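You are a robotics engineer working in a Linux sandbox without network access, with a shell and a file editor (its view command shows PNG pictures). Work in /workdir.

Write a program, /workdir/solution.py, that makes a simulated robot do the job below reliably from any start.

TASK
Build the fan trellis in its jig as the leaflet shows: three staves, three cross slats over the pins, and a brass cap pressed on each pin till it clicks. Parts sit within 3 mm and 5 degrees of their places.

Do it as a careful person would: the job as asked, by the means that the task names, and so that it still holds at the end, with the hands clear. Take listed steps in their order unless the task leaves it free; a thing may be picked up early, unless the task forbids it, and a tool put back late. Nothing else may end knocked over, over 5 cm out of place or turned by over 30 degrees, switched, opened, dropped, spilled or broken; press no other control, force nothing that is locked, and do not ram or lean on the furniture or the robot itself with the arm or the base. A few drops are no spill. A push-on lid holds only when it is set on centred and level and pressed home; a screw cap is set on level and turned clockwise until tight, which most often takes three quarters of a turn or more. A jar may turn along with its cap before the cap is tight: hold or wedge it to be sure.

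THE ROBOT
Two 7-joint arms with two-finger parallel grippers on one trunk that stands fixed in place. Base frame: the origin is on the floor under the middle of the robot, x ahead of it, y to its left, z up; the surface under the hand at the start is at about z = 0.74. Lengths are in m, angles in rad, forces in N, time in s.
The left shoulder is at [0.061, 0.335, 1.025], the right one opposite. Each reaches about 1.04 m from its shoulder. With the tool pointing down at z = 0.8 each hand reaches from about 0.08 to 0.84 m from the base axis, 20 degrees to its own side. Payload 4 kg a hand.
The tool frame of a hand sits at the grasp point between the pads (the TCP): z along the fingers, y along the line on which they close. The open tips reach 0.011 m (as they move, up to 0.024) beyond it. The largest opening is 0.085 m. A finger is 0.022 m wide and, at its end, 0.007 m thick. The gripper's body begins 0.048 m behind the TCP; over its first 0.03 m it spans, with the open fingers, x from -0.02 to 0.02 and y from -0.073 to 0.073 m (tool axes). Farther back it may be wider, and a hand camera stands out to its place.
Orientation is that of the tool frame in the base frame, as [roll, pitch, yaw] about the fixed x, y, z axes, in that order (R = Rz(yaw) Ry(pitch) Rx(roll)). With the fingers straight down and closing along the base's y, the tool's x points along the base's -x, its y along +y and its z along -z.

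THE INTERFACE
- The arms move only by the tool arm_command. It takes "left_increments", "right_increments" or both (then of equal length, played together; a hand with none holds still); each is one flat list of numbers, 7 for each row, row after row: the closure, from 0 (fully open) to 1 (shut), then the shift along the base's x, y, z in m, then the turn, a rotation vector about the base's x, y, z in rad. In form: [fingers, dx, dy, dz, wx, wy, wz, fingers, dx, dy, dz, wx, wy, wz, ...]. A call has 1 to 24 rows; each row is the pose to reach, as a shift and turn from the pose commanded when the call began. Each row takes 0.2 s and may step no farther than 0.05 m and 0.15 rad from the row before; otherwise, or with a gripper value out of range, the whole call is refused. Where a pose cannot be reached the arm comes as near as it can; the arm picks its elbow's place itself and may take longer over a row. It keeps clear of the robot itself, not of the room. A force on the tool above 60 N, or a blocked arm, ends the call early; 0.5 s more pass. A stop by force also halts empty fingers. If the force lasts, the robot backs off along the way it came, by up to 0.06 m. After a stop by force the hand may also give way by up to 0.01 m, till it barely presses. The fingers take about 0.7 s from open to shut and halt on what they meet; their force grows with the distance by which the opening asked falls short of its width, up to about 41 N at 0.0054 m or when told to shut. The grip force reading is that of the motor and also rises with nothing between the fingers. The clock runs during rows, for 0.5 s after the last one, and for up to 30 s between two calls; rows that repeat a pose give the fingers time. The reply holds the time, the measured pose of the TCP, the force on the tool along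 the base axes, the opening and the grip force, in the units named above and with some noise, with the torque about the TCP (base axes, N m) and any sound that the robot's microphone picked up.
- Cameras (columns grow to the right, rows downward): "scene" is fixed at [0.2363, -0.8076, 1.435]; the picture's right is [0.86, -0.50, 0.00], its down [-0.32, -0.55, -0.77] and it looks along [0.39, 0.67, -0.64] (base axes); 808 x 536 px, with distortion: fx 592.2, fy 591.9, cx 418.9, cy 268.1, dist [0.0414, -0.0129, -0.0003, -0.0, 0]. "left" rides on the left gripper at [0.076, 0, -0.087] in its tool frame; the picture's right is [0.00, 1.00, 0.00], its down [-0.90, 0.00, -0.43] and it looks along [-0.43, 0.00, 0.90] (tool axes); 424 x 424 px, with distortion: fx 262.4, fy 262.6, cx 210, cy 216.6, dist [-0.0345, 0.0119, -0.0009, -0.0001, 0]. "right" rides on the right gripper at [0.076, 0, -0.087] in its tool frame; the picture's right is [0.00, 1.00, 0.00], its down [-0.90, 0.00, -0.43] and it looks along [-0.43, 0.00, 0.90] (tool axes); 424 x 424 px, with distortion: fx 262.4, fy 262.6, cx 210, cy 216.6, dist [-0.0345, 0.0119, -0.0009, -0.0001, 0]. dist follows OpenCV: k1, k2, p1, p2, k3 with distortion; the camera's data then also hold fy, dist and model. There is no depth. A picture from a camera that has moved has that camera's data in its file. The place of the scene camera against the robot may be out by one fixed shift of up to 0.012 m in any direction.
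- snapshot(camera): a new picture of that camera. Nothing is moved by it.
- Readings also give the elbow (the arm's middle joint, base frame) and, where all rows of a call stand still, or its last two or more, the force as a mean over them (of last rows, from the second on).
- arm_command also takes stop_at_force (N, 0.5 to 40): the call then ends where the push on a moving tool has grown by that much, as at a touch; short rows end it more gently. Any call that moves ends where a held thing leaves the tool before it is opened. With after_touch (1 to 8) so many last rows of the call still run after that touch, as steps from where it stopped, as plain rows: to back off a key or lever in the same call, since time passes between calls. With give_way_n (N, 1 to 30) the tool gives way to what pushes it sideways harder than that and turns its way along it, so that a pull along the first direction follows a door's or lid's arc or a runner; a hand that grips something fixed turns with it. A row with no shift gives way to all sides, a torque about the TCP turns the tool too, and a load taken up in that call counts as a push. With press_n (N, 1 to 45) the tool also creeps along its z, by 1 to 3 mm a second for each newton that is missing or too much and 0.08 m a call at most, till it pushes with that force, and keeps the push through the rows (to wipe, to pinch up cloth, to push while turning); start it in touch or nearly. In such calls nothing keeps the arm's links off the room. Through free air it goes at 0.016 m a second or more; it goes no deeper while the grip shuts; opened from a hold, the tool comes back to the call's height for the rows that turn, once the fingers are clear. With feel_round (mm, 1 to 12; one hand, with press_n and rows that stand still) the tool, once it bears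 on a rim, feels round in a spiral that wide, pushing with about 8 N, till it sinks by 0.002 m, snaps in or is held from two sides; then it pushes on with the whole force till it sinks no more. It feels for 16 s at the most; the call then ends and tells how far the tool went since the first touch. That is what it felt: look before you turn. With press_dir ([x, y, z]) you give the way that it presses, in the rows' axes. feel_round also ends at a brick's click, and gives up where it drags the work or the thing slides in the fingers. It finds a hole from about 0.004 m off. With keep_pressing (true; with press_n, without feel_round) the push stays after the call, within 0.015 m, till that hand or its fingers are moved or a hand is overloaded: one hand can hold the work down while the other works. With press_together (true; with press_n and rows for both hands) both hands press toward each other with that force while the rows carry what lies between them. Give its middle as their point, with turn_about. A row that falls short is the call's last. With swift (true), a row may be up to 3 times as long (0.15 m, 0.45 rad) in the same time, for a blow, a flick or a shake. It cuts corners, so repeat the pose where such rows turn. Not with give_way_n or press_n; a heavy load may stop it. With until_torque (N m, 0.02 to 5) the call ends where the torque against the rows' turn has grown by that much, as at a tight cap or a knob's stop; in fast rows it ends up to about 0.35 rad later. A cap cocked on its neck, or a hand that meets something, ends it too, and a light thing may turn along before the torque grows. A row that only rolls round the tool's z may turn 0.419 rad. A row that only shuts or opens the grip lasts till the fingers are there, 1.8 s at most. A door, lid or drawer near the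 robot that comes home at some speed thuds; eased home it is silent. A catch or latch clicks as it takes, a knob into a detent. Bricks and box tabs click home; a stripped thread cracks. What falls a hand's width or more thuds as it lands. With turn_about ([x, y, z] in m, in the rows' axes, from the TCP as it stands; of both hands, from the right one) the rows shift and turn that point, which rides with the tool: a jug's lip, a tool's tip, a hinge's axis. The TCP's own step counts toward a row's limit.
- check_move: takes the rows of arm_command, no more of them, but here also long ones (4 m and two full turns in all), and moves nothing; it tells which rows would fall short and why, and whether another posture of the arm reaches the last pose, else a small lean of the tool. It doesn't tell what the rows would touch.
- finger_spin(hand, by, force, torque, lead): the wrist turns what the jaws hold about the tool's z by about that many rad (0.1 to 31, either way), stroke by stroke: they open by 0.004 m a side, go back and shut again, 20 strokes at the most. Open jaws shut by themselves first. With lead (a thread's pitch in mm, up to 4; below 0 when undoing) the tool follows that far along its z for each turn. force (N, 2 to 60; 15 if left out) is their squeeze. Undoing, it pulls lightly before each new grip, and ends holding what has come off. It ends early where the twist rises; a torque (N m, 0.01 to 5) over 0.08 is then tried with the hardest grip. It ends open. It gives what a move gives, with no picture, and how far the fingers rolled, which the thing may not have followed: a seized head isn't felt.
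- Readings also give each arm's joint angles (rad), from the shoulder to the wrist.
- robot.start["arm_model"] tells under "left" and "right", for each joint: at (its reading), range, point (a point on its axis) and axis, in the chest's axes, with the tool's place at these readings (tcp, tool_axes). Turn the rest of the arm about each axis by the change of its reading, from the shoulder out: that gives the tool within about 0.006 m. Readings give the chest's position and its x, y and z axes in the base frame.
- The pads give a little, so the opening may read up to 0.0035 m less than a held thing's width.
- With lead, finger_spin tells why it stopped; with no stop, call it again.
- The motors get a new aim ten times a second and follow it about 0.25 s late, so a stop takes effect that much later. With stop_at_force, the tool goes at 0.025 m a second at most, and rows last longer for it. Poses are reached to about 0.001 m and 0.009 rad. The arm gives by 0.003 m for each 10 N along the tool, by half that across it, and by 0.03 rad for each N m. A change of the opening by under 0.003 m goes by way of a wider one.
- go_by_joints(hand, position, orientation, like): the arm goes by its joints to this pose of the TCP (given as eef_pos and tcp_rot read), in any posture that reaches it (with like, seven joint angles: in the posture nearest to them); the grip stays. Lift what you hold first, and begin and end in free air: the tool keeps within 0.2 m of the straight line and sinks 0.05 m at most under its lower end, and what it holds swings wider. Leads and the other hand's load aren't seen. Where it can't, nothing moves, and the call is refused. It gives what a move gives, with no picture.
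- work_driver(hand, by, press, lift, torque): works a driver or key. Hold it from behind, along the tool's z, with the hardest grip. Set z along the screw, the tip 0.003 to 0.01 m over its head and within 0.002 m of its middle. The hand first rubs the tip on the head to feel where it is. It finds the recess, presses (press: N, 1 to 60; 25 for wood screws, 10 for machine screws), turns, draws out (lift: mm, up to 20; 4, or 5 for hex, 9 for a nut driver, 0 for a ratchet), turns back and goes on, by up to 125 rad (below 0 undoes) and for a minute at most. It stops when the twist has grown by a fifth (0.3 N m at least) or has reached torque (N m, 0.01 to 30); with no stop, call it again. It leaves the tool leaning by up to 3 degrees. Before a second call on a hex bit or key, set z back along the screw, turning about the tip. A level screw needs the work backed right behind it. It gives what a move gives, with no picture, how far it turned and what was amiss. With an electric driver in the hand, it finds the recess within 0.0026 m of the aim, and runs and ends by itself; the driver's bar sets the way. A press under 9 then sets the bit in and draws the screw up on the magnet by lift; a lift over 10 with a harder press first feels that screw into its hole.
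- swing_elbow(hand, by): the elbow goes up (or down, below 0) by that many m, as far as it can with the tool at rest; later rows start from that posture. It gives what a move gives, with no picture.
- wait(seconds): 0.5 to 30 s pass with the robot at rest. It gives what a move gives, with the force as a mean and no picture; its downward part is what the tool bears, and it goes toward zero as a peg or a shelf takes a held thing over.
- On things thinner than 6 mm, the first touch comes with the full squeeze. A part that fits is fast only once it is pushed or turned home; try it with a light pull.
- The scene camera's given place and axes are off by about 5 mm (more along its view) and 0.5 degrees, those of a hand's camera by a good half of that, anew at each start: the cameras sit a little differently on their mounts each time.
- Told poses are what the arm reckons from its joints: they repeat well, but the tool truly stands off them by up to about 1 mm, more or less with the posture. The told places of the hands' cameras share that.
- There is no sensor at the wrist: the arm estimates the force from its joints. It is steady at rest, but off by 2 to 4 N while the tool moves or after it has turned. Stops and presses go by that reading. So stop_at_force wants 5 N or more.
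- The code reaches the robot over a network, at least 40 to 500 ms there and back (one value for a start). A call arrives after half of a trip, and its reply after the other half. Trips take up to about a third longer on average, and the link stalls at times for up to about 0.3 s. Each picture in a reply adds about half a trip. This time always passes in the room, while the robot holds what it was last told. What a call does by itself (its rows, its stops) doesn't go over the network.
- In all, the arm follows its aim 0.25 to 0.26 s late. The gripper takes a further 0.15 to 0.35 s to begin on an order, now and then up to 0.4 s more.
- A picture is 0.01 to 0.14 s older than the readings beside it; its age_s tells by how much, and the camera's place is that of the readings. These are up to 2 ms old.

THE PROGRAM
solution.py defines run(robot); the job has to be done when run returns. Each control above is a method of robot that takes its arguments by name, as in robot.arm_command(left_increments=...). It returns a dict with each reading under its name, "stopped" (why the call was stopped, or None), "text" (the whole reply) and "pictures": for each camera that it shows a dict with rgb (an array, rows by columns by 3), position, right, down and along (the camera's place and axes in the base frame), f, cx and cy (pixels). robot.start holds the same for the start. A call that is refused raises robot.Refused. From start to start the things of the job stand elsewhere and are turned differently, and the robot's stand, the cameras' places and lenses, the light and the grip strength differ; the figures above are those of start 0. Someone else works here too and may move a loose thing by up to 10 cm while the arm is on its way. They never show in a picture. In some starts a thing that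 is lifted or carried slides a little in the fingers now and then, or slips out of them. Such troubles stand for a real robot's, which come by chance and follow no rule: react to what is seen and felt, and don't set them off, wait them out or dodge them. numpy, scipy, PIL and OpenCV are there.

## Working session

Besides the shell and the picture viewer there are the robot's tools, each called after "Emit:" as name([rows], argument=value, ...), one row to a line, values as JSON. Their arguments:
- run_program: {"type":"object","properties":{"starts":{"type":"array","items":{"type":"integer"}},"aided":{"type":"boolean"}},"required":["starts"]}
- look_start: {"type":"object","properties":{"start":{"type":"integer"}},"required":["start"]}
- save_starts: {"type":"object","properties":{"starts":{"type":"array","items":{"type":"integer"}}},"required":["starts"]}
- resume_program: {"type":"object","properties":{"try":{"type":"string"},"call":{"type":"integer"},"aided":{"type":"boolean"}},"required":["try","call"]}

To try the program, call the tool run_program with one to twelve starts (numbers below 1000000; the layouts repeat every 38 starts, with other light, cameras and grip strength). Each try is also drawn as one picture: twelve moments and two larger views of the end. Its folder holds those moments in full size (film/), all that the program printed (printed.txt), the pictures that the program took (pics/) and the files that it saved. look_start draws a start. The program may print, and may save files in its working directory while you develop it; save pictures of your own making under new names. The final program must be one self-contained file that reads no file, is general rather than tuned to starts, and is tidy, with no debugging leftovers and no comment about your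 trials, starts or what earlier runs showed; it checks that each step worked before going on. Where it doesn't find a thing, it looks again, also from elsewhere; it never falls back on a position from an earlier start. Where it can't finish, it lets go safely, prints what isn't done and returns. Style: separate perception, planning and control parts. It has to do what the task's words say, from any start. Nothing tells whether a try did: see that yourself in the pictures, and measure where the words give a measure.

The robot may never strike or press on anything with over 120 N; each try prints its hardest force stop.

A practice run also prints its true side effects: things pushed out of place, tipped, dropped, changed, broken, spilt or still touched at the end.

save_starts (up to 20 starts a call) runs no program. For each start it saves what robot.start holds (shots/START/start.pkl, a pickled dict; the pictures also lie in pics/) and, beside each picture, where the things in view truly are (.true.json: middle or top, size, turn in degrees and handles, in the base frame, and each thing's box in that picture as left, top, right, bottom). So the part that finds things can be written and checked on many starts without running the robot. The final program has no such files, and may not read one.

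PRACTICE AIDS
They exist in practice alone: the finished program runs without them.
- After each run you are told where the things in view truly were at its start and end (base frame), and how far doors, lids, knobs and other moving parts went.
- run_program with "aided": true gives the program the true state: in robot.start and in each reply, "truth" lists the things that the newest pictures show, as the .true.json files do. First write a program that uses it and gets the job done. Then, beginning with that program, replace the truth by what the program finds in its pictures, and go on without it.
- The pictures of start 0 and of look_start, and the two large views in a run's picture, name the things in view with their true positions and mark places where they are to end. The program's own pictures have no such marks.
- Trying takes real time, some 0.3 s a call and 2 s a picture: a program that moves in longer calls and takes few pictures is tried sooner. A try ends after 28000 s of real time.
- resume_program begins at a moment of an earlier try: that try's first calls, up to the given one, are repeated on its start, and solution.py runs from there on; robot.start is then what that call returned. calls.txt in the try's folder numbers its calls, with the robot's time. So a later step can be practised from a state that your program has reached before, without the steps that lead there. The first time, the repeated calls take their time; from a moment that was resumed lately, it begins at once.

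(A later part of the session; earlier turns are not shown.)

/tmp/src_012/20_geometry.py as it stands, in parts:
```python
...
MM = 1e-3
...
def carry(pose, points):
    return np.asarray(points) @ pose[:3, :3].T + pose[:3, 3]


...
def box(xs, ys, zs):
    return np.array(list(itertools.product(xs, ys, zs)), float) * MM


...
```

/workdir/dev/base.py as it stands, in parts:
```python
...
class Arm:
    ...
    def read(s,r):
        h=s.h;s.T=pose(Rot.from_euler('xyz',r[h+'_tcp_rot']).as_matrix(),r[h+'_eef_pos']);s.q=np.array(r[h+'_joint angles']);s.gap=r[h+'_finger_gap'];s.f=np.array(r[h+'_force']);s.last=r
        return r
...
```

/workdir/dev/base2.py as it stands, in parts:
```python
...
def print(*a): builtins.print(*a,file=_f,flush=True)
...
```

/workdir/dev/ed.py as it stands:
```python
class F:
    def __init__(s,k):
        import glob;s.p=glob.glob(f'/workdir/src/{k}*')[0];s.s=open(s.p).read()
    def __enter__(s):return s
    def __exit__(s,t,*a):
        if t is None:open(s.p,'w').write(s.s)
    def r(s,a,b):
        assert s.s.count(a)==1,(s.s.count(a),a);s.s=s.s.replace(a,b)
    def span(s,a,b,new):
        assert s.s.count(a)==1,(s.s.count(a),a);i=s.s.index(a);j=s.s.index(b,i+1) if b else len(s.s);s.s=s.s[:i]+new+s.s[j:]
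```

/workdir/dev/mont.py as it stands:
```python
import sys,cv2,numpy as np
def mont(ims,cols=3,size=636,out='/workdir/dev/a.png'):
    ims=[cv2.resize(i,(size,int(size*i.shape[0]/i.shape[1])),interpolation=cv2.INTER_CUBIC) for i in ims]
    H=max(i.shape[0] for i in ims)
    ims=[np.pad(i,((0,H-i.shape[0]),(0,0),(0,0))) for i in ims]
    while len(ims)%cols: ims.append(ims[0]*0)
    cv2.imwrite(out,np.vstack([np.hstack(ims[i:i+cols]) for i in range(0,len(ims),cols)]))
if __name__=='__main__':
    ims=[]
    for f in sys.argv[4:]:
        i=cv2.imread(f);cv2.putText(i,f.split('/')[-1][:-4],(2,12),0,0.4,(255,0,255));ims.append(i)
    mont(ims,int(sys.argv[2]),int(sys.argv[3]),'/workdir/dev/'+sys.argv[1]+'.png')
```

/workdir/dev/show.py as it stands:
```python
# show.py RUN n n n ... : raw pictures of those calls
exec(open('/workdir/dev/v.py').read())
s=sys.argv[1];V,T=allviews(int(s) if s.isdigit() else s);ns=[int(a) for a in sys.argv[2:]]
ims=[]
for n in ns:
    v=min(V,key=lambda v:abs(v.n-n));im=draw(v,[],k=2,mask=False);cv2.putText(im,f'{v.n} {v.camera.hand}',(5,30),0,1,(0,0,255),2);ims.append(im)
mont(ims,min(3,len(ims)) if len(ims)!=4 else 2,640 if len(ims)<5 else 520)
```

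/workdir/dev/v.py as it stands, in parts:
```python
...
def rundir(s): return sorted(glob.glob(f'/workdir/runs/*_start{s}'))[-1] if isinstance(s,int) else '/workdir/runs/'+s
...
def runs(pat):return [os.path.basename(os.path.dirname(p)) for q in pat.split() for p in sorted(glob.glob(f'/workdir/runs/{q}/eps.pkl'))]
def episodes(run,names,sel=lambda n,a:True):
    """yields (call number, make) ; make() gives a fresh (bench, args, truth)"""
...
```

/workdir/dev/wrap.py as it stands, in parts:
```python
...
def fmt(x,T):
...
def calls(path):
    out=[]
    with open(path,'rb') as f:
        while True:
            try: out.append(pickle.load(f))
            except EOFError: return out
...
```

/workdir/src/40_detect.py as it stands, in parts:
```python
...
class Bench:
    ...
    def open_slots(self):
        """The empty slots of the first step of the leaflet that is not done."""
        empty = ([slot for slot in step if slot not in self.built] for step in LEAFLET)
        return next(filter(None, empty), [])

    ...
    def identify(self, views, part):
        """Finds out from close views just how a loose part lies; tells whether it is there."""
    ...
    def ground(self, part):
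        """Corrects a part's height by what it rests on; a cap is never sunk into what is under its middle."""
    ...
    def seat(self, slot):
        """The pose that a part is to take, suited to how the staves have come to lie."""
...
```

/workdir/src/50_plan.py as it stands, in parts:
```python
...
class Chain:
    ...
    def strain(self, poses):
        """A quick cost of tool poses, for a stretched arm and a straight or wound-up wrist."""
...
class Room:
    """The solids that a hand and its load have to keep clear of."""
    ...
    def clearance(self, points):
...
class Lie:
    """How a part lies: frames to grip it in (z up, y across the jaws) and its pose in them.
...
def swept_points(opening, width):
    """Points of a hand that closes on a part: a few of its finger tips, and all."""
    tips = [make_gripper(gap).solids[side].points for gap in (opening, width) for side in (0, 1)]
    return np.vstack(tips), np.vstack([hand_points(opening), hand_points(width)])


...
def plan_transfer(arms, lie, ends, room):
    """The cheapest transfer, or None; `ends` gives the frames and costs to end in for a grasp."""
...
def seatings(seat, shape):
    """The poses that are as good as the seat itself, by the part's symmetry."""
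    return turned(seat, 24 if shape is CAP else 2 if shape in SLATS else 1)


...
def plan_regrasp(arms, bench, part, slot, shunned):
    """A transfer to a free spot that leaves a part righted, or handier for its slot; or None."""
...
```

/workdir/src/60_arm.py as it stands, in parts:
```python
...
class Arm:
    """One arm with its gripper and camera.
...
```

Emit:
run_program(starts=[2], aided=true)

```text
start 2: the program ran to its end; ended at 282 s after 190 calls; force stops 0; side effects: none; picture: runs/017_start2/film.png
truly, at the start (base frame, m): white trellis jig middle [0.579, 0.111, 0.759], turned 6.0 degrees; pinned stave middle [0.66, 0.265, 0.764], turned 0.0 degrees; pinned stave middle [0.615, 0.469, 0.763], turned -43.0 degrees; notched stave middle [0.66, 0.325, 0.757], turned 0.0 degrees; short cross slat middle [0.703, -0.19, 0.761], turned -90.0 degrees; medium cross slat middle [0.703, -0.245, 0.761], turned -90.0 degrees; long cross slat middle [0.703, -0.3, 0.761], turned -90.0 degrees; brass dome cap middle [0.424, -0.188, 0.747], turned 167.0 degrees; brass dome cap middle [0.522, -0.292, 0.756], turned 180.0 degrees; brass dome cap middle [0.809, -0.391, 0.747], turned -41.0 degrees; brass dome cap middle [0.417, -0.268, 0.747], turned 143.0 degrees; brass dome cap middle [0.555, -0.205, 0.756], turned -100.0 degrees; brass dome cap middle [0.445, -0.136, 0.747], turned -151.0 degrees; trellis kit board middle [0.66, 0.04, 0.748], turned -90.0 degrees
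truly, at the end (base frame, m): white trellis jig middle [0.579, 0.111, 0.759], turned 6.0 degrees; pinned stave middle [0.66, 0.265, 0.764], turned 0.0 degrees; pinned stave middle [0.615, 0.469, 0.763], turned -43.0 degrees; notched stave middle [0.66, 0.325, 0.757], turned 0.0 degrees; short cross slat middle [0.702, -0.189, 0.761], turned -90.0 degrees; medium cross slat middle [0.703, -0.245, 0.761], turned -90.0 degrees; long cross slat middle [0.703, -0.3, 0.761], turned -90.0 degrees; brass dome cap middle [0.43, -0.188, 0.747], turned 172.0 degrees; brass dome cap middle [0.531, -0.292, 0.756], turned 179.0 degrees; brass dome cap middle [0.809, -0.391, 0.747], turned -41.0 degrees; brass dome cap middle [0.419, -0.267, 0.747], turned 148.0 degrees; brass dome cap middle [0.558, -0.199, 0.756], turned -106.0 degrees; brass dome cap middle [0.445, -0.136, 0.747], turned -151.0 degrees; trellis leaflet middle [0.942, -0.153, 0.873], turned -91.0 degrees; trellis kit board middle [0.66, 0.04, 0.748], turned -90.0 degrees; silver flecked pothos middle [0.947, -0.484, 0.838], turned 90.0 degrees
[ 0.424 -0.188  0.747] [0.015, 0.015, 0.015] 26 0
-2 lag 0.0 gap 14.5 dz 0.0 gap2 14.5
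-1 lag 0.2 gap 14.5 dz -0.1 gap2 14.5
0 lag -0.1 gap 14.5 dz 0.1 gap2 14.5
0.5 lag -0.5 gap 14.5 dz 1.3 gap2 14.5
1 lag 0.3 gap 14.5 dz 0.0 gap2 14.5
1.5 lag -0.1 gap 14.5 dz 0.0 gap2 14.5
2 dz 9000.0 4.2 in row 1 (right hand): the held thing left the tool; th
[ 0.417 -0.268  0.747] [0.015, 0.015, 0.015] 18 3
-2 lag 0.4 gap 14.7 dz -0.1 gap2 14.7
-1 lag 0.3 gap 14.7 dz 0.0 gap2 14.7
0 lag 0.4 gap 14.7 dz 0.0 gap2 14.7
0.5 lag -0.4 gap 14.7 dz 0.0 gap2 14.7
1 lag -0.4 gap 14.7 dz 0.4 gap2 14.7
1.5 lag -0.5 gap 14.7 dz 1.3 gap2 14.7
2 lag -0.0 gap 14.7 dz 0.3 gap2 14.7
2.5 lag -0.5 gap 14.7 dz 0.0 gap2 14.7
3 lag 0.3 gap 0.0 dz 5.3 gap2 0.0
[ 0.555 -0.205  0.756] [0.015, 0.015, 0.015] 0 7.5
-2 lag 0.6 gap 14.7 dz 0.0 gap2 14.7
-1 lag 0.1 gap 14.7 dz 0.0 gap2 14.7
0 lag 0.2 gap 14.7 dz 0.1 gap2 14.7
0.5 lag -0.1 gap 14.7 dz 0.0 gap2 14.7
1 lag 0.3 gap 0.0 dz 6.3 gap2 0.0
[ 0.522 -0.292  0.756] [0.015, 0.015, 0.015] 26 -5.5
-2 lag 0.4 gap 14.7 dz -0.1 gap2 14.7
-1 dz 2.3 3.3 in row 4 (right hand): the held thing left the tool; th
[ 0.703 -0.19   0.761] [0.018, 0.129, 0.008] 0 0
-2 lag 0.3 gap 17.9 dz -0.2 gap2 17.9
-1 lag -0.1 gap 17.9 dz 0.0 gap2 17.9
0 lag -0.1 gap 17.9 dz 0.0 gap2 17.9
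0.5 lag -0.3 gap 17.9 dz 0.0 gap2 17.9
1 lag -0.4 gap 17.9 dz 0.0 gap2 17.9
1.5 lag -0.2 gap 17.9 dz 0.0 gap2 17.9
2 dz 1.9 3.1 in row 4 (right hand): the held thing left the tool; th
```

```bash
cd /workdir; dev/lg 014_start78 690 880 120 | grep -vE 'survey|in slot|track|plan inf' | head -50;  dev/lg 014_start78 1010 1420 120 | grep -vE 'survey|in slot|track|plan inf' | head -90; python dev/show.py 014_start78 938 951 964 1003
```

```text
[715 1523s] accept cap 0.84 0.76 102 <cap e[0.8 0.3 1.6] t176/180>
[723 1566s] DRAGGED [-7.4 -3.1 0.0] [0.1 0.7 1.5]
[730 1577s] accept cap 0.76 0.80 89.7 <cap e[0.7 -0.3 1.7] t177/180>
[735 1615s] DRAGGED [-8.0 0.0 0.0] [0.7 0.6 1.6]
[742 1627s] accept cap 0.78 0.78 91.8 <cap e[0.7 0.1 1.4] t177/180>
[748 1667s] DRAGGED [-8.0 0.0 0.0] [-0.7 0.2 1.6]
[755 1678s] accept cap 0.79 0.79 89.9 <cap e[0.9 -0.2 1.4] t178/180>
[759 1717s] DRAGGED [-8.0 0.0 0.0] [0.1 0.4 2.4]
[766 1729s] accept cap 0.82 0.79 90.2 <cap e[0.8 -0.1 1.4] t178/180>
[771 1767s] DRAGGED [-8.0 0.0 0.0] [0.9 0.3 1.4]
[778 1779s] accept cap 0.79 0.81 90.2 <cap e[0.2 -0.0 1.5] t177/180>
[785 1822s] DRAGGED [-8.0 0.0 0.0] [-0.3 -0.2 1.6]
[792 1833s] accept cap 0.80 0.81 89.6 <cap e[1.0 -0.2 1.0] t178/180>
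[799 1876s] DRAGGED [-8.0 0.0 0.0] [0.4 0.2 1.1]
[800 1878s] SAY right cap of the short slat: the part does not come to sit right
[834 1939s] accept cap 0.78 0.78 79.5 <cap e[0.2 -0.0 0.8] t3/0>
[834 1939s] plan 0.65 right 0 0 0.028 [0.0 0.0 19.1]
[837 1947s] accept cap 0.78 0.74 84.2 <cap e[0.2 0.1 0.7] t3/0>
[839 1952s] down [0.2 0.1 1.1]
[840 1953s] grip 14.8 [0.1 0.1 1.1]
[844 1960s] load 0.83 130 [0.6 -0.0 0.1 0.0 -0.0 -0.0] <cap e[0.8 -0.6 1.2] t0/0>
[844 1960s] pin 0.62 0.0412 [-0.0 0.0 0.2]
[850 1969s] entered [-0.5 0.5 -0.1]
[853 1973s] grip 14.8 [-0.2 0.3 0.4]
[857 1978s] press [0.6 0.5 -3.4] [0.9 1.5 9.0] [0.5 -1.7 12.2] 1
[860 1983s] BUILT right cap of the short slat
[866 1998s] accept cap 0.88 0.89 80.6 <cap e[0.4 -0.3 0.8] t3/0>
[866 1998s] plan 0.79 right 0.20 9.00 0.028 [-3.1 0.0 19.6]
[869 2009s] accept cap 0.88 0.82 78.5 <cap e[0.4 -0.2 0.6] t3/0>
[871 2013s] down [0.3 -0.1 0.9]
[872 2015s] grip 14.8 [0.2 -0.1 0.8]
[876 2022s] load 0.88 135 [-0.2 -0.0 0.0 -0.0 -0.0 -0.0] <cap e[-0.1 -0.5 0.3] t0/0>
[876 2022s] pin 0.63 0.0763 [-0.4 0.0 -0.1]
[1010 2347s] DRAGGED [3.1 -7.4 0.0] [0.5 0.2 2.6]
[1017 2358s] accept cap 0.79 0.79 106 <cap e[-0.1 0.4 0.8] t176/180>
[1025 2407s] DRAGGED [5.7 -5.7 0.0] [-1.0 -0.4 2.9]
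[1034 2427s] accept cap 0.72 0.68 105 <cap e[0.8 -0.6 0.1] t157/154>
[1039 2452s] DRAGGED [-7.4 -3.1 0.0] [0.6 -0.7 2.1]
[1047 2471s] accept cap 0.70 0.53 113 <cap e[0.7 -1.3 0.4] t157/154>
[1051 2495s] DRAGGED [8.0 0.0 0.0] [-2.0 0.2 3.4]
[1059 2514s] accept cap 0.66 0.64 111 <cap e[1.2 -0.5 0.3] t158/154>
[1066 2541s] DRAGGED [-8.0 0.0 0.0] [1.1 0.6 2.8]
[1075 2561s] accept cap 0.77 0.73 100 <cap e[0.0 0.1 0.8] t177/180>
[1082 2606s] DRAGGED [7.4 -3.1 0.0] [-1.3 0.2 1.7]
[1091 2627s] accept cap 0.73 0.70 110 <cap e[0.2 -0.3 1.1] t180/180>
[1098 2672s] DRAGGED [-7.4 -3.1 0.0] [1.2 -0.2 2.4]
[1099 2674s] SAY left cap of the long slat: the part does not come to sit right
[1133 2735s] accept cap 0.66 0.61 44.4 <cap e[1.4 -0.4 -1.3] t3/0>
[1133 2735s] plan 13.1 right 7.71 9.00 0.028 [-1.2 -0.0 26.4]
[1133 2735s] plan 11.9 right 7.71 9.00 0.028 [-1.2 -0.0 26.4]
[1136 2748s] accept cap 0.69 0.73 75.3 <cap e[1.3 -0.4 -0.3] t3/0>
[1138 2752s] down [0.7 1.1 0.4]
[1139 2754s] grip 0 [1.8 0.9 5.3]
[1140 2756s] SAY right cap of the long slat: the fingers did not close on the cap
[1174 2816s] accept cap 0.82 0.69 119 <cap e[0.4 -0.1 2.0] t179/180>
[1182 2836s] DRAGGED [8.0 0.0 0.0] [-1.2 -0.9 1.7]
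[1191 2857s] accept cap 0.72 0.68 126 <cap e[0.4 -0.9 1.0] t179/180>
[1197 2900s] DRAGGED [7.4 3.1 0.0] [-3.4 -1.8 2.1]
[1206 2921s] accept cap 0.69 0.64 125 <cap e[0.5 -0.6 0.7] t180/180>
[1210 2962s] DRAGGED [-8.0 0.0 0.0] [0.6 -0.6 2.0]
[1219 2982s] accept cap 0.73 0.67 125 <cap e[0.5 0.1 1.1] t179/180>
[1223 3022s] DRAGGED [-8.0 0.0 0.0] [1.0 -0.8 2.5]
[1232 3043s] accept cap 0.70 0.66 125 <cap e[0.3 -1.0 1.3] t178/180>
[1232 3043s] plan 23.1 left 15.6 18 0.018 [-3.1 0.0 26.6]
[1235 3080s] accept cap 0.70 0.70 118 <cap e[0.5 -1.0 1.1] t178/180>
[1237 3084s] down [-0.6 -0.3 -0.0]
[1238 3086s] grip 14 [-0.2 -0.1 -0.1]
[1241 3095s] set down [-0.8 0.3 -0.0]
[1250 3111s] accept cap 0.80 0.77 125 <cap e[0.3 -0.5 1.6] t178/180>
[1250 3111s] plan 2.33 left 1.75 26 0.028 [11.9 0.0 18.3]
[1253 3121s] accept cap 0.80 0.79 134 <cap e[0.4 -0.4 1.0] t178/180>
[1255 3125s] down [-0.1 -0.4 -0.2]
[1256 3127s] grip 14.8 [0.1 -0.1 0.3]
[1257 3129s] SAY left cap of the long slat: the left arm was stopped: stopped in row 9 (left hand): the held thing left 
[1292 3195s] accept cap 0.80 0.77 125 <cap e[1.0 0.4 1.2] t178/180>
[1292 3195s] plan 2.34 left 1.75 26 0.028 [11.9 0.0 18.3]
[1295 3205s] accept cap 0.79 0.75 133 <cap e[1.1 0.4 0.9] t178/180>
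[1297 3210s] down [-0.3 0.2 0.0]
[1298 3211s] grip 14 [-0.2 0.3 0.3]
[1301 3220s] set down [-0.1 0.0 0.4]
[1311 3242s] accept cap 0.84 0.89 86.8 <cap e[0.2 -0.3 0.9] t93/90>
[1311 3242s] plan 2.01 left 1.28 34 0.028 [12.1 -0.0 17.9]
[1314 3254s] accept cap 0.85 0.87 87.1 <cap e[0.3 -0.3 0.9] t93/90>
[1316 3258s] down [-0.1 -0.7 0.2]
[1317 3260s] grip 14.3 [-0.5 -0.6 0.4]
[1319 3267s] set down [-0.2 -0.6 0.1]
[1328 3284s] accept cap 0.86 0.86 83.6 <cap e[0.8 0.0 0.5] t2/0>
[1328 3284s] plan 0.46 left 0 0 0.028 [-0.0 -0.0 19.1]
[1331 3292s] accept cap 0.87 0.83 87 <cap e[0.8 0.0 0.6] t2/0>
[1333 3297s] down [-0.6 0.1 -0.8]
[1334 3298s] grip 14.8 [-0.7 0.1 -0.7]
[1338 3304s] load 0.82 141 [-0.4 -0.1 -0.0 0.0 -0.0 0.0] <cap e[0.2 0.8 -0.9] t0/0>
[1338 3304s] pin 0.75 0.0624 [-0.2 0.3 0.1]
[1344 3313s] entered [0.3 0.1 0.1]
[1347 3317s] grip 14.8 [0.4 0.1 0.0]
[1351 3322s] press [0.6 -0.5 -3.1] [2.2 -1.2 8.9] [-1.8 -2.1 12.0] 1
[1354 3327s] BUILT left cap of the long slat
[1363 3348s] accept cap 0.70 0.66 50.5 <cap e[0.8 -1.0 -1.5] t89/0>
[1371 3368s] DRAGGED [-17.7 -17.7 0.0] [0.1 0.7 0.1]
[1380 3391s] accept cap 0.68 0.77 51.7 <cap e[0.2 -0.4 -0.2] t89/0>
[1380 3391s] plan 16.6 right 7.71 9.00 0.028 [1.2 0.0 26.4]
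[1383 3404s] accept cap 0.68 0.68 77.8 <cap e[0.3 -0.5 -1.7] t89/0>
[1385 3408s] down [0.9 0.6 0.5]
[1386 3410s] grip 0 [1.7 -0.4 5.6]
[1387 3412s] SAY right cap of the long slat: the fingers did not close on the cap
```

View /workdir/dev/a.png

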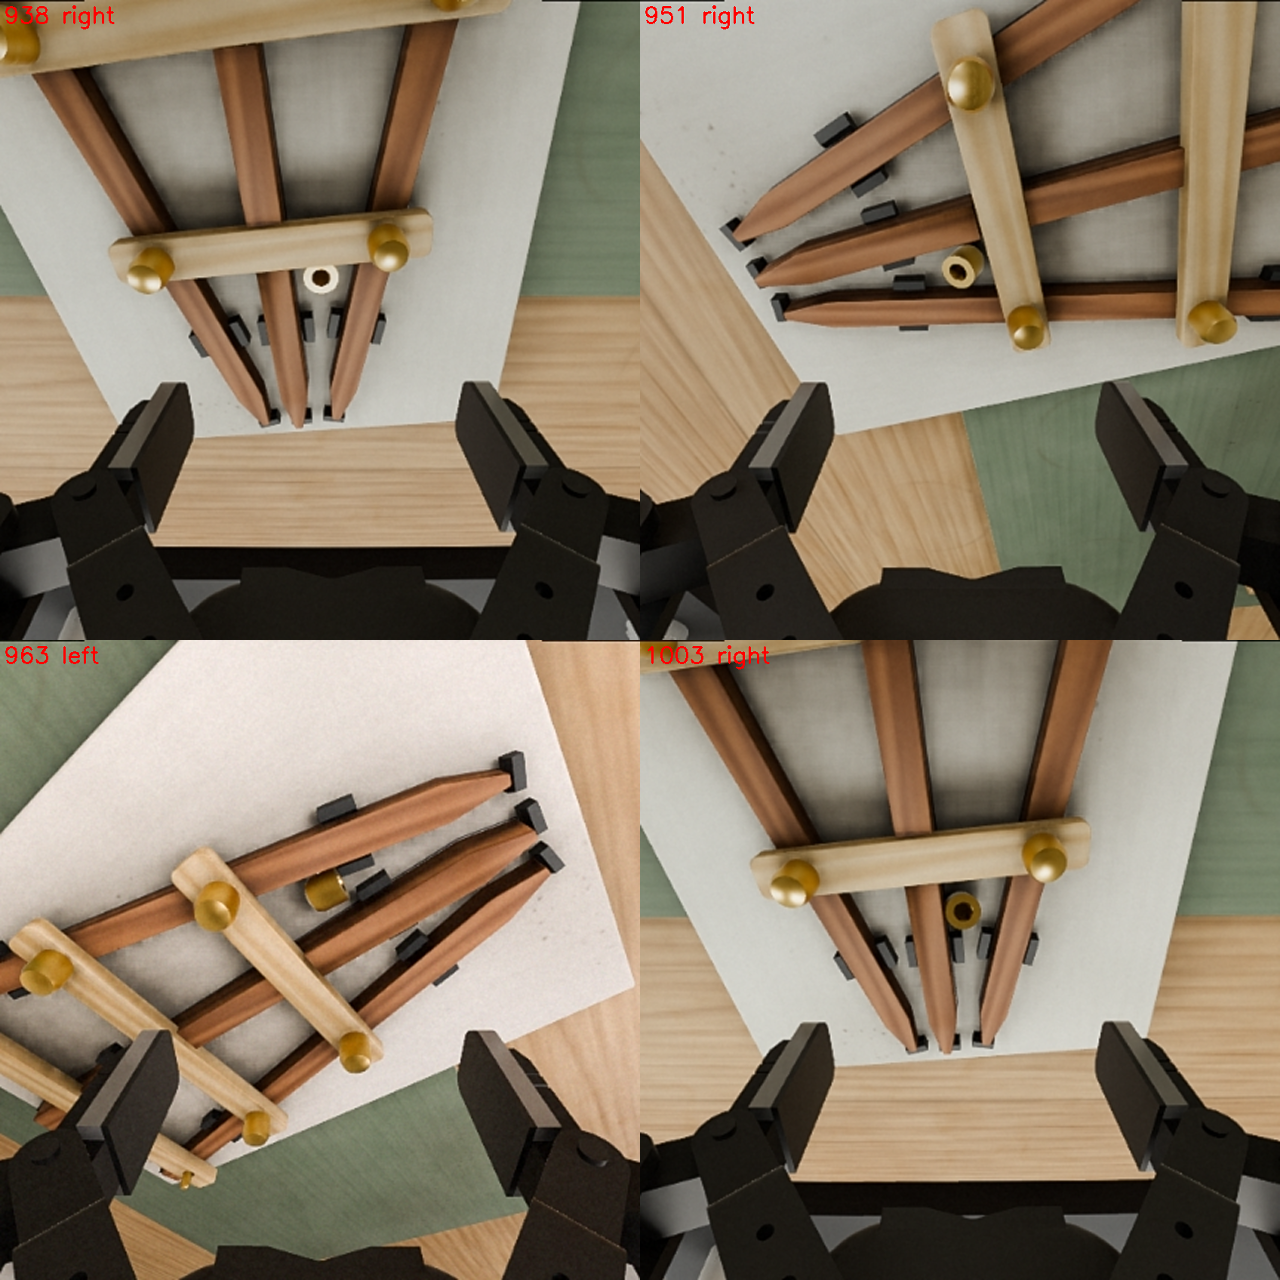

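```bash
cd /workdir; cp -r src /tmp/src_014; cat > /tmp/e.py <<'E'
exec(open('/workdir/dev/ed.py').read())
with F('50') as f:
    f.r("tips = (2.5, 5.5, 7.5, 9.3) if lie.upright else (1.2, 3.2, 4.8, 7.5)","tips = (2.5, 4.5, 6.5, 8.5) if lie.upright else (1.2, 2.5, 3.8, 6, 8.5, 11.5)")
    f.r("+ max(0, 5.5 - bite / MM) + 0.6 * end_out_of_view)","+ 2 * max(0, 5.5 - bite / MM) ** 2 + 0.6 * end_out_of_view)")
    f.r("        if bite > 2.2 * MM:","        if bite > LEAST_BITE:")
    f.r("PLAYS = {14: 0, 7: 1.5, 4: 5}\n","PLAYS = {14: 0, 7: 1.5, 4: 5}\n# Pads that overlap a part by less than this ride up over it as they close.\nLEAST_BITE = 3.2 * MM\n")
with F('20') as f:
    f.r("box((166, 500), (-700, 700), (-9,)), box((368, 500), (-700, 700), (275,))","box((173, 500), (-425, 425), (-9,)), box((372, 500), (-425, 425), (275,))")
E
python /tmp/e.py; cat dev/t10.py; cat dev/t18.py; cat dev/t28.py
```

```text
# planner on true layouts
exec(open('/workdir/dev/v.py').read())
from ov import truth
from types import SimpleNamespace as NS
last=[0]
def trace(*a):last[0]=a[1]
for s in eval(sys.argv[1]):
    d=pickle.load(open(f'shots/{s}/start.pkl','rb'));T=truth(s);rg=np.random.default_rng(s);t0=time.time()
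    job=Job(NS(start=d));B=job.bench
    for t in T:
        n=t['name'];c=np.array(t['centre']);Y=turn(z=t['yaw']*DEG)
        if 'board' in n:B.board=Body(BOARD,shift(*c[:2],BOARD_Z))
        elif 'jig' in n:B.jig=Body(JIG,shift(*c[:2],JIG_Z)@Y)
        elif 'pinned' in n:B.loose.append(Body(PINNED,shift(*c-(0,0,.009))@Y))
        elif 'notched' in n:B.loose.append(Body(NOTCHED,shift(*c-(0,0,.002))@Y))
        elif 'slat' in n:B.loose.append(Body([x for x in SLATS if x.name[:4]==n[:4]][0],shift(*c)))
        elif 'cap' in n:B.loose.append(Body(CAP,shift(*c+(0,0,.0005))@turn(z=rg.uniform(0,6.3))@turn(y=t['tilt']*DEG)))
    o=str(s)
    while B.open_slots():
        try:slot,part=job.choose(B.open_slots())
        except Setback:o+=' none';break
        o+=' '
        for i in range(5):
            seats=seatings(B.seat(slot),slot.shape);lie=Lie(part)
            direct=lie.upright and plan_transfer(job.arms,lie,lambda g:(seats,0),Room(B,part))
            tr=direct or plan_regrasp(job.arms,B,part,slot,job.shunned)
            if not tr:o+='FAIL';break
            o+=f"{tr.arm.hand[0].upper()}{np.arccos(-tr.grasp.tool[2,2])/DEG:.0f}"+(f'({last[0]:.0f})' if last[0]>3 else '')
            if direct:break
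            o+='>';P=tr.end@tr.lie.local
            if part.shape is CAP:
                a=np.pi/2*round(np.arccos(np.clip(P[2,2],-1,1))/(np.pi/2));P=shift(*P[:2,3],resting_z(P[None,:3,3],B.bodies(part))[0]+.0075)@turn(z=np.arctan2(P[1,2],P[0,2]))@turn(y=a)
            part.local=P
        part.local=B.seat(slot);B.build_in(part,slot)
    print(o,f'{time.time()-t0:.0f}s',flush=True)
# t18 RUNS NAMES [shape] [from to]: re-runs recorded perception calls
exec(open('/workdir/dev/v.py').read())
a=sys.argv[3:];sh=a.pop(0) if a and not a[0].isdigit() else '';lo,hi=map(int,a) if a else (0,9999)
for r in runs(sys.argv[1]):
  for name in sys.argv[2].split():
    for n,make in episodes(r,name,lambda n,a:lo<=n<=hi and (not sh or sh in a[1][1])):
        B,args,T=make();t0=time.time()
        def trace(*a):print(r[4:],n,fmt(a,T)[:250])
        if name in('find_parts','find_fixtures'):args[0]=TopView(args[1])
        res=getattr(B,name)(*args)
        if name=='find_parts':trace('=>',time.time()-t0,' '.join(cmp(b,T) for b in B.loose))
# random fallen caps on and round the built trellis: which have no plan?
exec(open('/workdir/dev/v.py').read())
from multiprocessing import Pool
def one(a):
    r,seed=a;C=calls(rundir(r)+'/calls.pkl')
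    class R: start=C[0][2]
    arms=[Arm(R,h) for h in('left','right')];del C
    n,make=list(episodes(r,'identify',lambda n,a:a[1][1]=='cap'))[3];B,_,T=make();rng=np.random.default_rng(seed);out=[];slot=B.open_slots()[0]
    while len(out)<16:
        B.loose=[];loc=np.r_[rng.uniform(-.19,.19),rng.uniform(-.135,.135),0];p=carry(B.jig.pose,loc);ly=rng.random()<.5
        p[2]=resting_z(p[None],[B.board,Body(Shape('x',JIG.solids[:1],[(rectangle(1,1,0),0)]),B.jig.pose)])[0]+(.0071 if ly else .0075)
        cap=Body(CAP,shift(*p)@turn(z=rng.uniform(0,7))@turn(y=np.pi/2*ly))
        if Room(B).clearance(carry(shift(z=.0005)@cap.pose,CAP.samples))<0:continue
        B.loose=[cap];lie,room=Lie(cap),Room(B,cap);seats=seatings(B.seat(slot),CAP);t0=time.time()
        t=lie.upright and plan_transfer(arms,lie,lambda g:(seats,0),room) or plan_regrasp(arms,B,cap,slot,lambda p:0)
        out.append((loc[0],loc[1],ly,t.cost if t else 99,bool(t and t.lie.upright and ly),time.time()-t0))
    return out
if __name__=='__main__':
    R=np.array(sum(Pool(2).map(one,[(f'013_start{s}',s) for s in (40,44,47,50)],1),[]))
    for ly in (0,1):
        Q=R[R[:,2]==ly];print('lying' if ly else 'upright',len(Q),'none',(Q[:,3]==99).sum(),'anyhow',Q[:,4].sum(),'costs',np.percentile(Q[:,3],(25,50,75,90)),'time',Q[:,5].mean(),Q[:,5].max())
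    print(R[R[:,3]==99][:,:3]*(1e3,1e3,1))
```

```bash
cd /workdir; cat > dev/t31.py <<'E'
# t31 RUN n : plan for the cap identified at that call
exec(open('/workdir/dev/v.py').read())
r=sys.argv[1];C=calls(rundir(r)+'/calls.pkl')
class R: start=C[0][2]
arms=[Arm(R,h) for h in('left','right')];del C
for n,make in episodes(r,'identify',lambda n,a:str(n) in sys.argv[2:]):
    B,(V,p),T=make();B.identify(V,p);B.ground(p);slot=[s for s in B.open_slots() if s.shape is p.shape][0]
    def trace(*a):print(n,fmt(a,T))
    lie,room=Lie(p),Room(B,p);seats=seatings(B.seat(slot),p.shape)
    for t in (lie.upright and plan_transfer(arms,lie,lambda g:(seats,0),room),plan_regrasp(arms,B,p,slot,lambda p:0)):
        if t:
            P=t.start@t.grasp.tool;print('  y axis',P[:3,1],'z',P[:3,2],'strain',t.arm.chain.strain(P),'clear',room.clearance(carry(P,swept_points(t.grasp.opening,round(t.grasp.width,3))[1]))/MM)
E
python dev/t31.py 014_start78 899 940 966 1133 1232 & python dev/t10.py "range(38)" | cut -c1-150; wait
```

```text
899 plan 10.5 right 2.89 34 0.028 [12.8 0.0 19.0]
899 plan 8.92 right 5.92 26 0.021 [-10.5 -0.0 21.6]
  y axis [-0.87  0.5   0.  ] z [ 0.28  0.48 -0.83] strain 0.7790535014352717 clear 1.0148385973612895
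  y axis [-0.87  0.5   0.  ] z [ 0.22  0.38 -0.9 ] strain 0.9610395980022985 clear 2.9884608441288485
940 accept cap 0.85 0.75 99.5 <cap e[1.2 0.1 1.9] t176/180>
940 plan inf None
940 plan inf None
940 plan inf None
966 accept cap 0.77 0.76 83.9 <cap e[-0.3 -0.0 1.2] t89/90>
966 plan inf None
966 plan inf None
966 plan 31.9 left 26.2 26 0.018 [5.0 0.0 25.6]
  y axis [ 0.97 -0.26  0.  ] z [-0.11 -0.42 -0.9 ] strain 0.16961372273146866 clear 1.0261092635209523
1133 accept cap 0.66 0.61 44.4 <cap e[1.4 -0.4 -1.3] t3/0>
1133 plan 23.9 right 15.3 26 0.021 [-13.5 -0.0 21.6]
1133 plan 15.9 right 9.07 18 0.028 [-0.2 -0.0 23.8]
  y axis [-0.87  0.5   0.  ] z [ 0.22  0.38 -0.9 ] strain 1.0444712662417914 clear 0.8699157523168743
  y axis [0.87 0.5  0.  ] z [ 0.15 -0.27 -0.95] strain 1.196965600065822 clear 0.9758742145715149
1232 accept cap 0.70 0.66 125 <cap e[0.3 -1.0 1.3] t178/180>
1232 plan 26.2 right 16.7 34 0.018 [9.3 0.0 25.0]
  y axis [0.97 0.26 0.  ] z [ 0.14 -0.54 -0.83] strain 1.102532911940318 clear 0.5320908592061357
0 L0 L0 L0 R9(4) R0 R0 R0 R9 R0 R9 R0 R9 3s
1 L0 L9 L0 R0 R0 R18(4) R18 L9 R9 L0 R0 R0 3s
2 L0 L0 L0 R18(4) R9(3) R18(8) L0 L9 L0 R9 L9 R26(14) 4s
3 L0>L9 L0 L0 R9(4) R0 R0 R18 R0 R0 R0 R34>R0 R18>R0 15s
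4 L0 L0 L0 R9 R0 R9(4) R9 L0 R18 R18>R0 R0 R34>R34>R0 13s
5 L0 L0 L0 R18(4) R0 R0 R0 R26(12)>R9>R0 R0 L0 R0 R9 12s
6 L0 L0 L0 R18(4) R9 R9 R0 R9(6) R18 R0 R9 R9 5s
7 L0 L9 L0 R9(4) R0 R9(3) L34>L0 L9 R0 R0 R9(5)>R9 R18 10s
8 L0 L0 L0 R0 R9(4) R0 R0 R18 R0 R9 R0 R0 3s
9 L0 L9 L0 R0 R0 R18(4) R18 R9 R9(11)>R9 R0 R0 R0 6s
10 L9 L9 L0 R9 R9 R18(5) L26 R18 L0 R18 L0 R0 3s
11 L0 L9 L0 R0 R0 R18(4) R18 R9 R9 R0 R0 R0 3s
12 L0 L0 L0 R18(4) R9(3) R9(3)>L9(5) R0 R18 R0 R18(7)>R9 R18 R18 9s
13 L18 L0>L34(4) L0 R9 R9(3) R18(6) L18 R18 R18 L9 R9 R0 6s
14 L9 L18 L9 R0 R0 R18(4) R18 R9 R9 R0 R26(4) R34>R0 6s
15 L0 L0 L0 R9(4) R0 R0 L0 R9 R9 R0 R0 R9 3s
16 L0 L9 L0 R0 R0 R18(4) L0 L9 R18 L0 L26(4) R9 3s
17 L0 L0 L9 R9 R9 R18(4) R9 R9 R9 R34(9)>L34>R0 R0 R18 11s
18 L0 L0 L0>R18 R18(4) R9 R18(4) R18(12)>R0 R0 R18 R18(4) R26(4) R34(5) 10s
19 L0 L0 L0 R0 R9 R18(4) L18 L0 L0 L0 R0 R0 3s
20 L0 L0 L18 R9(5) R9 R18(3) R0 L0 L9 R9 R18 R34>R34>L9 7s
21 L0>L0>L0>L0>L0> L0 L0 R18(4) R0 R0 R0 R0 R18 R0 R9 R34>R18>R9 31s
22 L0 L0 L0 R9(4) R0 R0 L0 R0 R9 R9 R0 R0 3s
23 L9 L9 L9 R9(4) R0 R18(4) R0 L9 R9 R9(4) R9(6) R18 4s
24 L9 L9>L0 L0 R18(4) R0 R0 R0 L0 R0 R9 R9 R9 6s
25 L0 L0 L0 R18(4) R0 R0 L0 L0 L26(6) L18 R18 R26(6) 4s
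26 L26(5) L9 L0 R18(4) R9 R9 R0 R0 R0 R26(3) R18 R9 3s
27 L0 L0 L0 R18(4) R0 R0 R9 R0 R0 R9 R0 R0 3s
28 L0(4) L0 L0>R26 R18(4) R9(3) R18(8) L0 L0 L0 R9 R18 L18 6s
29 L0 L9 L0 R9(5) R0 R0 R9 L0 R0 L0 R18 R0 3s
30 L0 L0 L9 R9(4) R0 R0(3)>L18(6) R0 R0 R9 R0 R9 R9(5)>R34>L0 11s
31 L9 L9 L9 R9 R9 R18(5) L26 R9(5)>L9 R18 L0 R0 R9 5s
32 L9 L0 L0 R18(4) R0 R0 R0 R0 R0 R9 R0 R0 3s
33 L0 L9 L0 R0 R0 R18(4) L0 R9 R18(4) L9 R0 R9(9)>R0 7s
34 L9 L0 L9 R0 R0 R9(4) R0 R0 R0 R0 R0 R0 3s
35 L0 L0 L9 R9(4) R0 R0(3)>L18(6) R0 R9 R0 R0 R9(7) R9 6s
36 L0 L9 L0 R9(4) R9 R9 R0 R0 R0 R0 R9 R18 3s
37 L9 L9 L9 R9 R18(3) R18(7) L18 L18 R18 L9 R18(4) R0 3s
```

```bash
cd /workdir; cat > dev/t30.py <<'E'
exec(open('/workdir/dev/v.py').read())
O={}
for r in runs('010_* 011_* 013_* 014_*'):
    T={}
    for name,kw,x in calls(rundir(r)+'/calls.pkl')[:60]:
        if isinstance(x,dict):
            for t in x.get('truth') or []:T[t['name'],t['centre'][1]>0]=t
    b=[t for t in T.values() if 'board' in t['name']][0]
    for k,t in T.items():
        if not any(w in t['name'] for w in('board','cap','stave','slat','jig')):O.setdefault(k,[]).append(np.r_[np.subtract(t['centre'],b['centre'])*1e3,np.array(t['size'])*1e3,t['yaw']])
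for k,v in O.items():print(k,len(v),np.min(v,0),np.max(v,0))
E
python dev/t30.py
```

```text
('fern green pothos', True) 43 [287. 534.  90. 145. 128. 184.  90.] [287. 534.  90. 145. 128. 184.  90.]
('grey glazed pot', True) 45 [285. 530.  32.  88.  88.  80.  90.] [285. 530.  32.  88.  88.  80.  90.]
('trellis leaflet', False) 46 [ 277. -215.  125.  420.  193.  265.  -92.] [288. -90. 125. 420. 193. 265. -88.]
('silver flecked pothos', False) 41 [ 287. -524.   90.  139.  131.  183.   90.] [ 287. -524.   90.  139.  131.  183.   90.]
('rust glazed pot', False) 46 [ 285. -530.   32.   88.   88.   80.   90.] [ 285. -530.   32.   88.   88.   80.   90.]
```

```bash
cd /workdir; cat > /tmp/e.py <<'E'
exec(open('/workdir/dev/ed.py').read())
with F('20') as f:
    f.r("box((200, 500), (side * 430, side * 700), (-9, 200))","box((212, 500), (side * 445, side * 700), (-9, 200))")
E
python /tmp/e.py; python dev/t31.py 014_start78 899 1133; dev/lg 014_start78 1387 2300 130 | grep -vE 'survey|in slot|track|plan inf' | head -70
```

```text
899 plan 9.63 right 5.92 26 0.021 [10.5 -0.0 21.6]
899 plan 8.92 right 5.92 26 0.021 [-10.5 -0.0 21.6]
  y axis [ 0.87 -0.5   0.  ] z [ 0.22  0.38 -0.9 ] strain 0.8452255632559684 clear 2.9884608441288485
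  y axis [-0.87  0.5   0.  ] z [ 0.22  0.38 -0.9 ] strain 0.9610395980022985 clear 2.9884608441288485
1133 accept cap 0.66 0.61 44.4 <cap e[1.4 -0.4 -1.3] t3/0>
1133 plan 22.9 right 15.3 26 0.021 [13.5 -0.0 21.6]
1133 plan 15.9 right 9.07 18 0.028 [-0.2 -0.0 23.8]
  y axis [ 0.87 -0.5   0.  ] z [ 0.22  0.38 -0.9 ] strain 0.9263980779081438 clear 0.8699157523168743
  y axis [0.87 0.5  0.  ] z [ 0.15 -0.27 -0.95] strain 1.196965600065822 clear 0.9758742145715149
[1387 3412s] SAY right cap of the long slat: the fingers did not close on the cap
[1423 3480s] accept cap 0.68 0.64 52.7 <cap e[1.3 0.0 -1.2] t89/0>
[1423 3480s] plan 21.3 right 14.5 34 0.018 [18.3 0.0 19.0]
[1426 3492s] accept cap 0.56 0.35 98.1 <cap e[1.2 0.1 -0.2] t89/0>
[1428 3497s] down [0.4 0.4 0.1]
[1429 3498s] grip 0 [0.8 -1.5 4.5]
[1430 3500s] SAY right cap of the long slat: the fingers did not close on the cap
[1464 3565s] accept cap 0.64 0.62 53 <cap e[1.1 -0.8 -2.2] t3/0>
[1472 3587s] DRAGGED [-17.7 -17.7 0.0] [0.5 -0.4 1.0]
[1481 3610s] accept cap 0.62 0.63 52.2 <cap e[0.7 -0.5 -1.1] t3/0>
[1489 3632s] DRAGGED [-17.7 -17.7 0.0] [-0.3 -0.2 0.0]
[1498 3655s] accept cap 0.63 0.63 53.2 <cap e[0.0 0.0 0.8] t3/0>
[1504 3675s] DRAGGED [-17.7 -17.7 0.0] [0.3 0.1 -0.2]
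[1513 3698s] accept cap 0.62 0.67 53.2 <cap e[0.6 -0.4 -0.2] t3/0>
[1520 3719s] DRAGGED [-17.7 -17.7 0.0] [0.6 -0.6 0.1]
[1528 3738s] accept cap 0.65 0.71 53 <cap e[0.9 -0.5 -0.6] t3/0>
[1536 3762s] DRAGGED [-17.7 -17.7 0.0] [0.2 -0.0 0.6]
[1545 3784s] accept cap 0.65 0.72 52.8 <cap e[0.1 -0.1 0.8] t3/0>
[1553 3806s] DRAGGED [-17.7 -17.7 0.0] [-0.4 0.5 -0.2]
[1562 3829s] accept cap 0.65 0.68 53.1 <cap e[0.2 -0.1 0.8] t3/0>
[1570 3851s] DRAGGED [-17.7 -17.7 0.0] [-0.4 -0.2 0.8]
[1571 3853s] SAY right cap of the long slat: the part does not come to sit right
[1608 3923s] accept cap 0.65 0.63 52.4 <cap e[1.0 -1.1 -2.2] t3/0>
[1615 3944s] DRAGGED [-17.7 -17.7 0.0] [0.3 0.3 0.5]
[1624 3967s] accept cap 0.66 0.70 53.9 <cap e[1.1 -0.9 -1.7] t3/0>
[1632 3990s] DRAGGED [-17.7 -17.7 0.0] [0.2 -0.6 0.1]
[1641 4012s] accept cap 0.65 0.61 53.3 <cap e[0.8 -0.6 -0.9] t4/0>
[1646 4032s] DRAGGED [-17.7 -17.7 0.0] [-0.0 0.7 -0.5]
[1655 4054s] accept cap 0.67 0.67 52.8 <cap e[1.1 -0.8 -2.0] t3/0>
[1663 4077s] DRAGGED [-17.7 -17.7 0.0] [-0.4 -0.0 0.5]
[1672 4100s] accept cap 0.64 0.63 52.7 <cap e[1.1 -0.5 -2.4] t4/0>
[1680 4122s] DRAGGED [-17.7 -17.7 0.0] [0.4 -0.2 0.3]
[1688 4141s] accept cap 0.62 0.67 52.9 <cap e[0.1 0.1 0.3] t3/0>
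[1694 4162s] DRAGGED [-17.7 -17.7 0.0] [0.5 0.5 0.1]
[1703 4185s] accept cap 0.65 0.68 52.6 <cap e[0.1 0.1 0.5] t4/0>
[1711 4208s] DRAGGED [-17.7 -17.7 0.0] [0.4 0.1 0.0]
[1712 4210s] SAY right cap of the long slat: the part does not come to sit right
[1748 4276s] accept cap 0.65 0.60 52.6 <cap e[1.1 -1.3 -2.0] t3/0>
[1754 4293s] DRAGGED [-17.7 -17.7 0.0] [0.7 -0.3 -0.5]
[1763 4316s] accept cap 0.60 0.61 52.9 <cap e[0.8 -0.4 -0.6] t3/0>
[1771 4338s] DRAGGED [-17.7 -17.7 0.0] [0.2 -0.1 -0.6]
[1780 4361s] accept cap 0.65 0.68 51.7 <cap e[0.0 0.1 0.5] t4/0>
[1788 4384s] DRAGGED [-17.7 -17.7 0.0] [-0.1 0.2 0.9]
[1796 4402s] accept cap 0.64 0.68 52 <cap e[0.0 -0.2 0.3] t3/0>
[1804 4425s] DRAGGED [-17.7 -17.7 0.0] [0.2 0.4 0.3]
[1813 4448s] accept cap 0.65 0.65 52.8 <cap e[0.9 -0.4 -0.6] t3/0>
[1821 4472s] DRAGGED [-17.7 -17.7 0.0] [0.1 -0.3 0.3]
[1830 4495s] accept cap 0.65 0.69 52.6 <cap e[1.1 -0.5 -1.5] t3/0>
[1837 4517s] DRAGGED [-17.7 -17.7 0.0] [-0.1 0.2 0.1]
[1846 4539s] accept cap 0.66 0.65 52 <cap e[-0.3 0.3 1.0] t4/0>
[1854 4562s] DRAGGED [-17.7 -17.7 0.0] [-0.1 -0.0 0.2]
[1855 4564s] SAY right cap of the long slat: the part does not come to sit right
[1891 4631s] accept cap 0.65 0.67 54.5 <cap e[1.2 -0.9 -1.8] t3/0>
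[1896 4651s] DRAGGED [-17.7 -17.7 0.0] [0.1 0.1 0.4]
[1905 4674s] accept cap 0.66 0.71 52.9 <cap e[-0.1 0.2 1.4] t3/0>
[1913 4697s] DRAGGED [-17.7 -17.7 0.0] [0.1 0.8 0.7]
[1922 4720s] accept cap 0.65 0.66 52.6 <cap e[1.1 -0.7 -1.4] t4/0>
[1930 4744s] DRAGGED [-17.7 -17.7 0.0] [-0.5 -0.6 0.5]
[1939 4767s] accept cap 0.65 0.68 53.1 <cap e[0.9 -0.6 -1.0] t3/0>
[1947 4791s] DRAGGED [-17.7 -17.7 0.0] [0.2 -0.0 -0.1]
[1955 4810s] accept cap 0.67 0.71 52.8 <cap e[1.2 -0.7 -1.8] t3/0>
[1963 4832s] DRAGGED [-17.7 -17.7 0.0] [0.2 -0.0 0.3]
[1972 4855s] accept cap 0.65 0.71 54 <cap e[1.4 -0.8 -1.9] t4/0>
[1977 4874s] DRAGGED [-17.7 -17.7 0.0] [-0.2 0.2 -0.4]
[1986 4897s] accept cap 0.67 0.67 52.7 <cap e[1.1 -0.7 -1.3] t3/0>
[1994 4920s] DRAGGED [-17.7 -17.7 0.0] [-0.4 -0.0 0.2]
[1995 4922s] SAY right cap of the long slat: the part does not come to sit right
[2032 4992s] accept cap 0.62 0.60 54.6 <cap e[1.1 -0.8 -1.4] t3/0>
[2040 5015s] DRAGGED [-17.7 -17.7 0.0] [0.3 0.5 0.4]
[2049 5038s] accept cap 0.66 0.65 52.8 <cap e[0.9 -0.5 -1.2] t3/0>
```

```bash
cd /workdir; cat dev/x_drag.py; for r in 58 59 60 61 62 67 69 70 71 73 75; do grep -E -A3 "FORCED DRAG" runs/014_start$r/log.txt | grep -vE "track|JOINTS" | cut -c1-130| sed "s/^/$r /"; done | head -70
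```

```text
_advance=Job.advance;_n=[0]
def _adv(self,part,slot,views,choosy):
    on=JIG.solids[0].distance(carry(inverse(self.bench.jig.pose), part.place) * (1, 1, 0)) < 10 * MM
    if choosy and on and _n[0]<2:
        _n[0]+=1;trace('FORCED DRAG',part.place/MM);self.drag(part);trace('expected',part.place/MM);return part,False,False
    return _advance(self,part,slot,views,choosy)
Job.advance=_adv
59 [572 1004s] FORCED DRAG [649.6 -151.5 770.1]
59 [579 1020s] DRAGGED [-23.1 -9.6 0.0] [-0.5 -1.2 0.1]
59 [580 1021s] expected [633.4 -158.2 770.1]
60 [83 189s] FORCED DRAG [538.6 -16.4 769.1]
60 [88 201s] DRAGGED [5.7 -13.9 0.0] [0.1 -0.1 0.7]
60 [89 203s] expected [542.6 -26.1 769.1]
60 --
60 [437 858s] FORCED DRAG [422.5 -193.5 765.9]
60 [445 875s] DRAGGED [17.7 -17.7 0.0] [0.0 -0.4 -0.3]
60 [446 877s] expected [434.8 -205.9 765.9]
60 [453 894s] accept cap 0.75 0.69 85 <cap e[0.8 0.8 2.2] t90/90>
61 [208 419s] FORCED DRAG [630.9 -45.3 781.6]
61 [212 431s] DRAGGED [-9.6 -23.1 0.0] [1.2 -0.0 3.0]
61 [213 432s] expected [624.2 -61.5 781.6]
61 --
61 [249 500s] FORCED DRAG [628.2 -46.2 781.9]
61 [256 514s] DRAGGED [-9.6 -23.1 0.0] [-0.4 0.1 -0.1]
61 [257 516s] expected [621.5 -62.3 781.9]
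67 [174 374s] FORCED DRAG [575.5 117.5 776.9]
67 [179 392s] DRAGGED [-17.7 -17.7 0.0] [1.9 0.1 5.0]
67 [180 393s] expected [563.2 105.2 776.9]
67 --
67 [221 483s] FORCED DRAG [557.9 103.7 779.6]
67 [230 504s] DRAGGED [-9.6 -23.1 0.0] [1.8 1.0 3.7]
67 [231 506s] expected [551.2 87.6 779.6]
69 [280 494s] FORCED DRAG [700.8 71.0 770.1]
69 [288 512s] DRAGGED [5.7 13.9 0.0] [-0.3 0.3 0.2]
69 [289 514s] expected [704.8 80.7 770.1]
69 --
69 [548 1022s] FORCED DRAG [638.8 73.6 769.5]
69 [556 1039s] DRAGGED [5.7 13.9 0.0] [0.6 1.9 2.4]
69 [557 1041s] expected [642.9 83.3 769.5]
71 [417 851s] FORCED DRAG [669.8 -36.1 769.3]
71 [424 866s] DRAGGED [-5.7 -5.7 0.0] [1.0 0.2 2.4]
71 [425 868s] expected [665.8 -40.1 769.3]
71 --
71 [526 1078s] FORCED DRAG [502.8 47.0 758.2]
71 [532 1100s] DRAGGED [-17.7 -17.7 0.0] [0.1 -0.2 0.7]
71 [533 1102s] expected [490.4 34.7 758.2]
71 [540 1119s] accept cap 0.31 0.35 86.9 <cap e[7.0 -5.4 4.8] t89/90>
73 [362 683s] FORCED DRAG [625.6 27.9 783.6]
73 [370 702s] DRAGGED [23.1 9.6 0.0] [0.3 -0.3 0.0]
73 [371 704s] expected [641.8 34.6 783.6]
```

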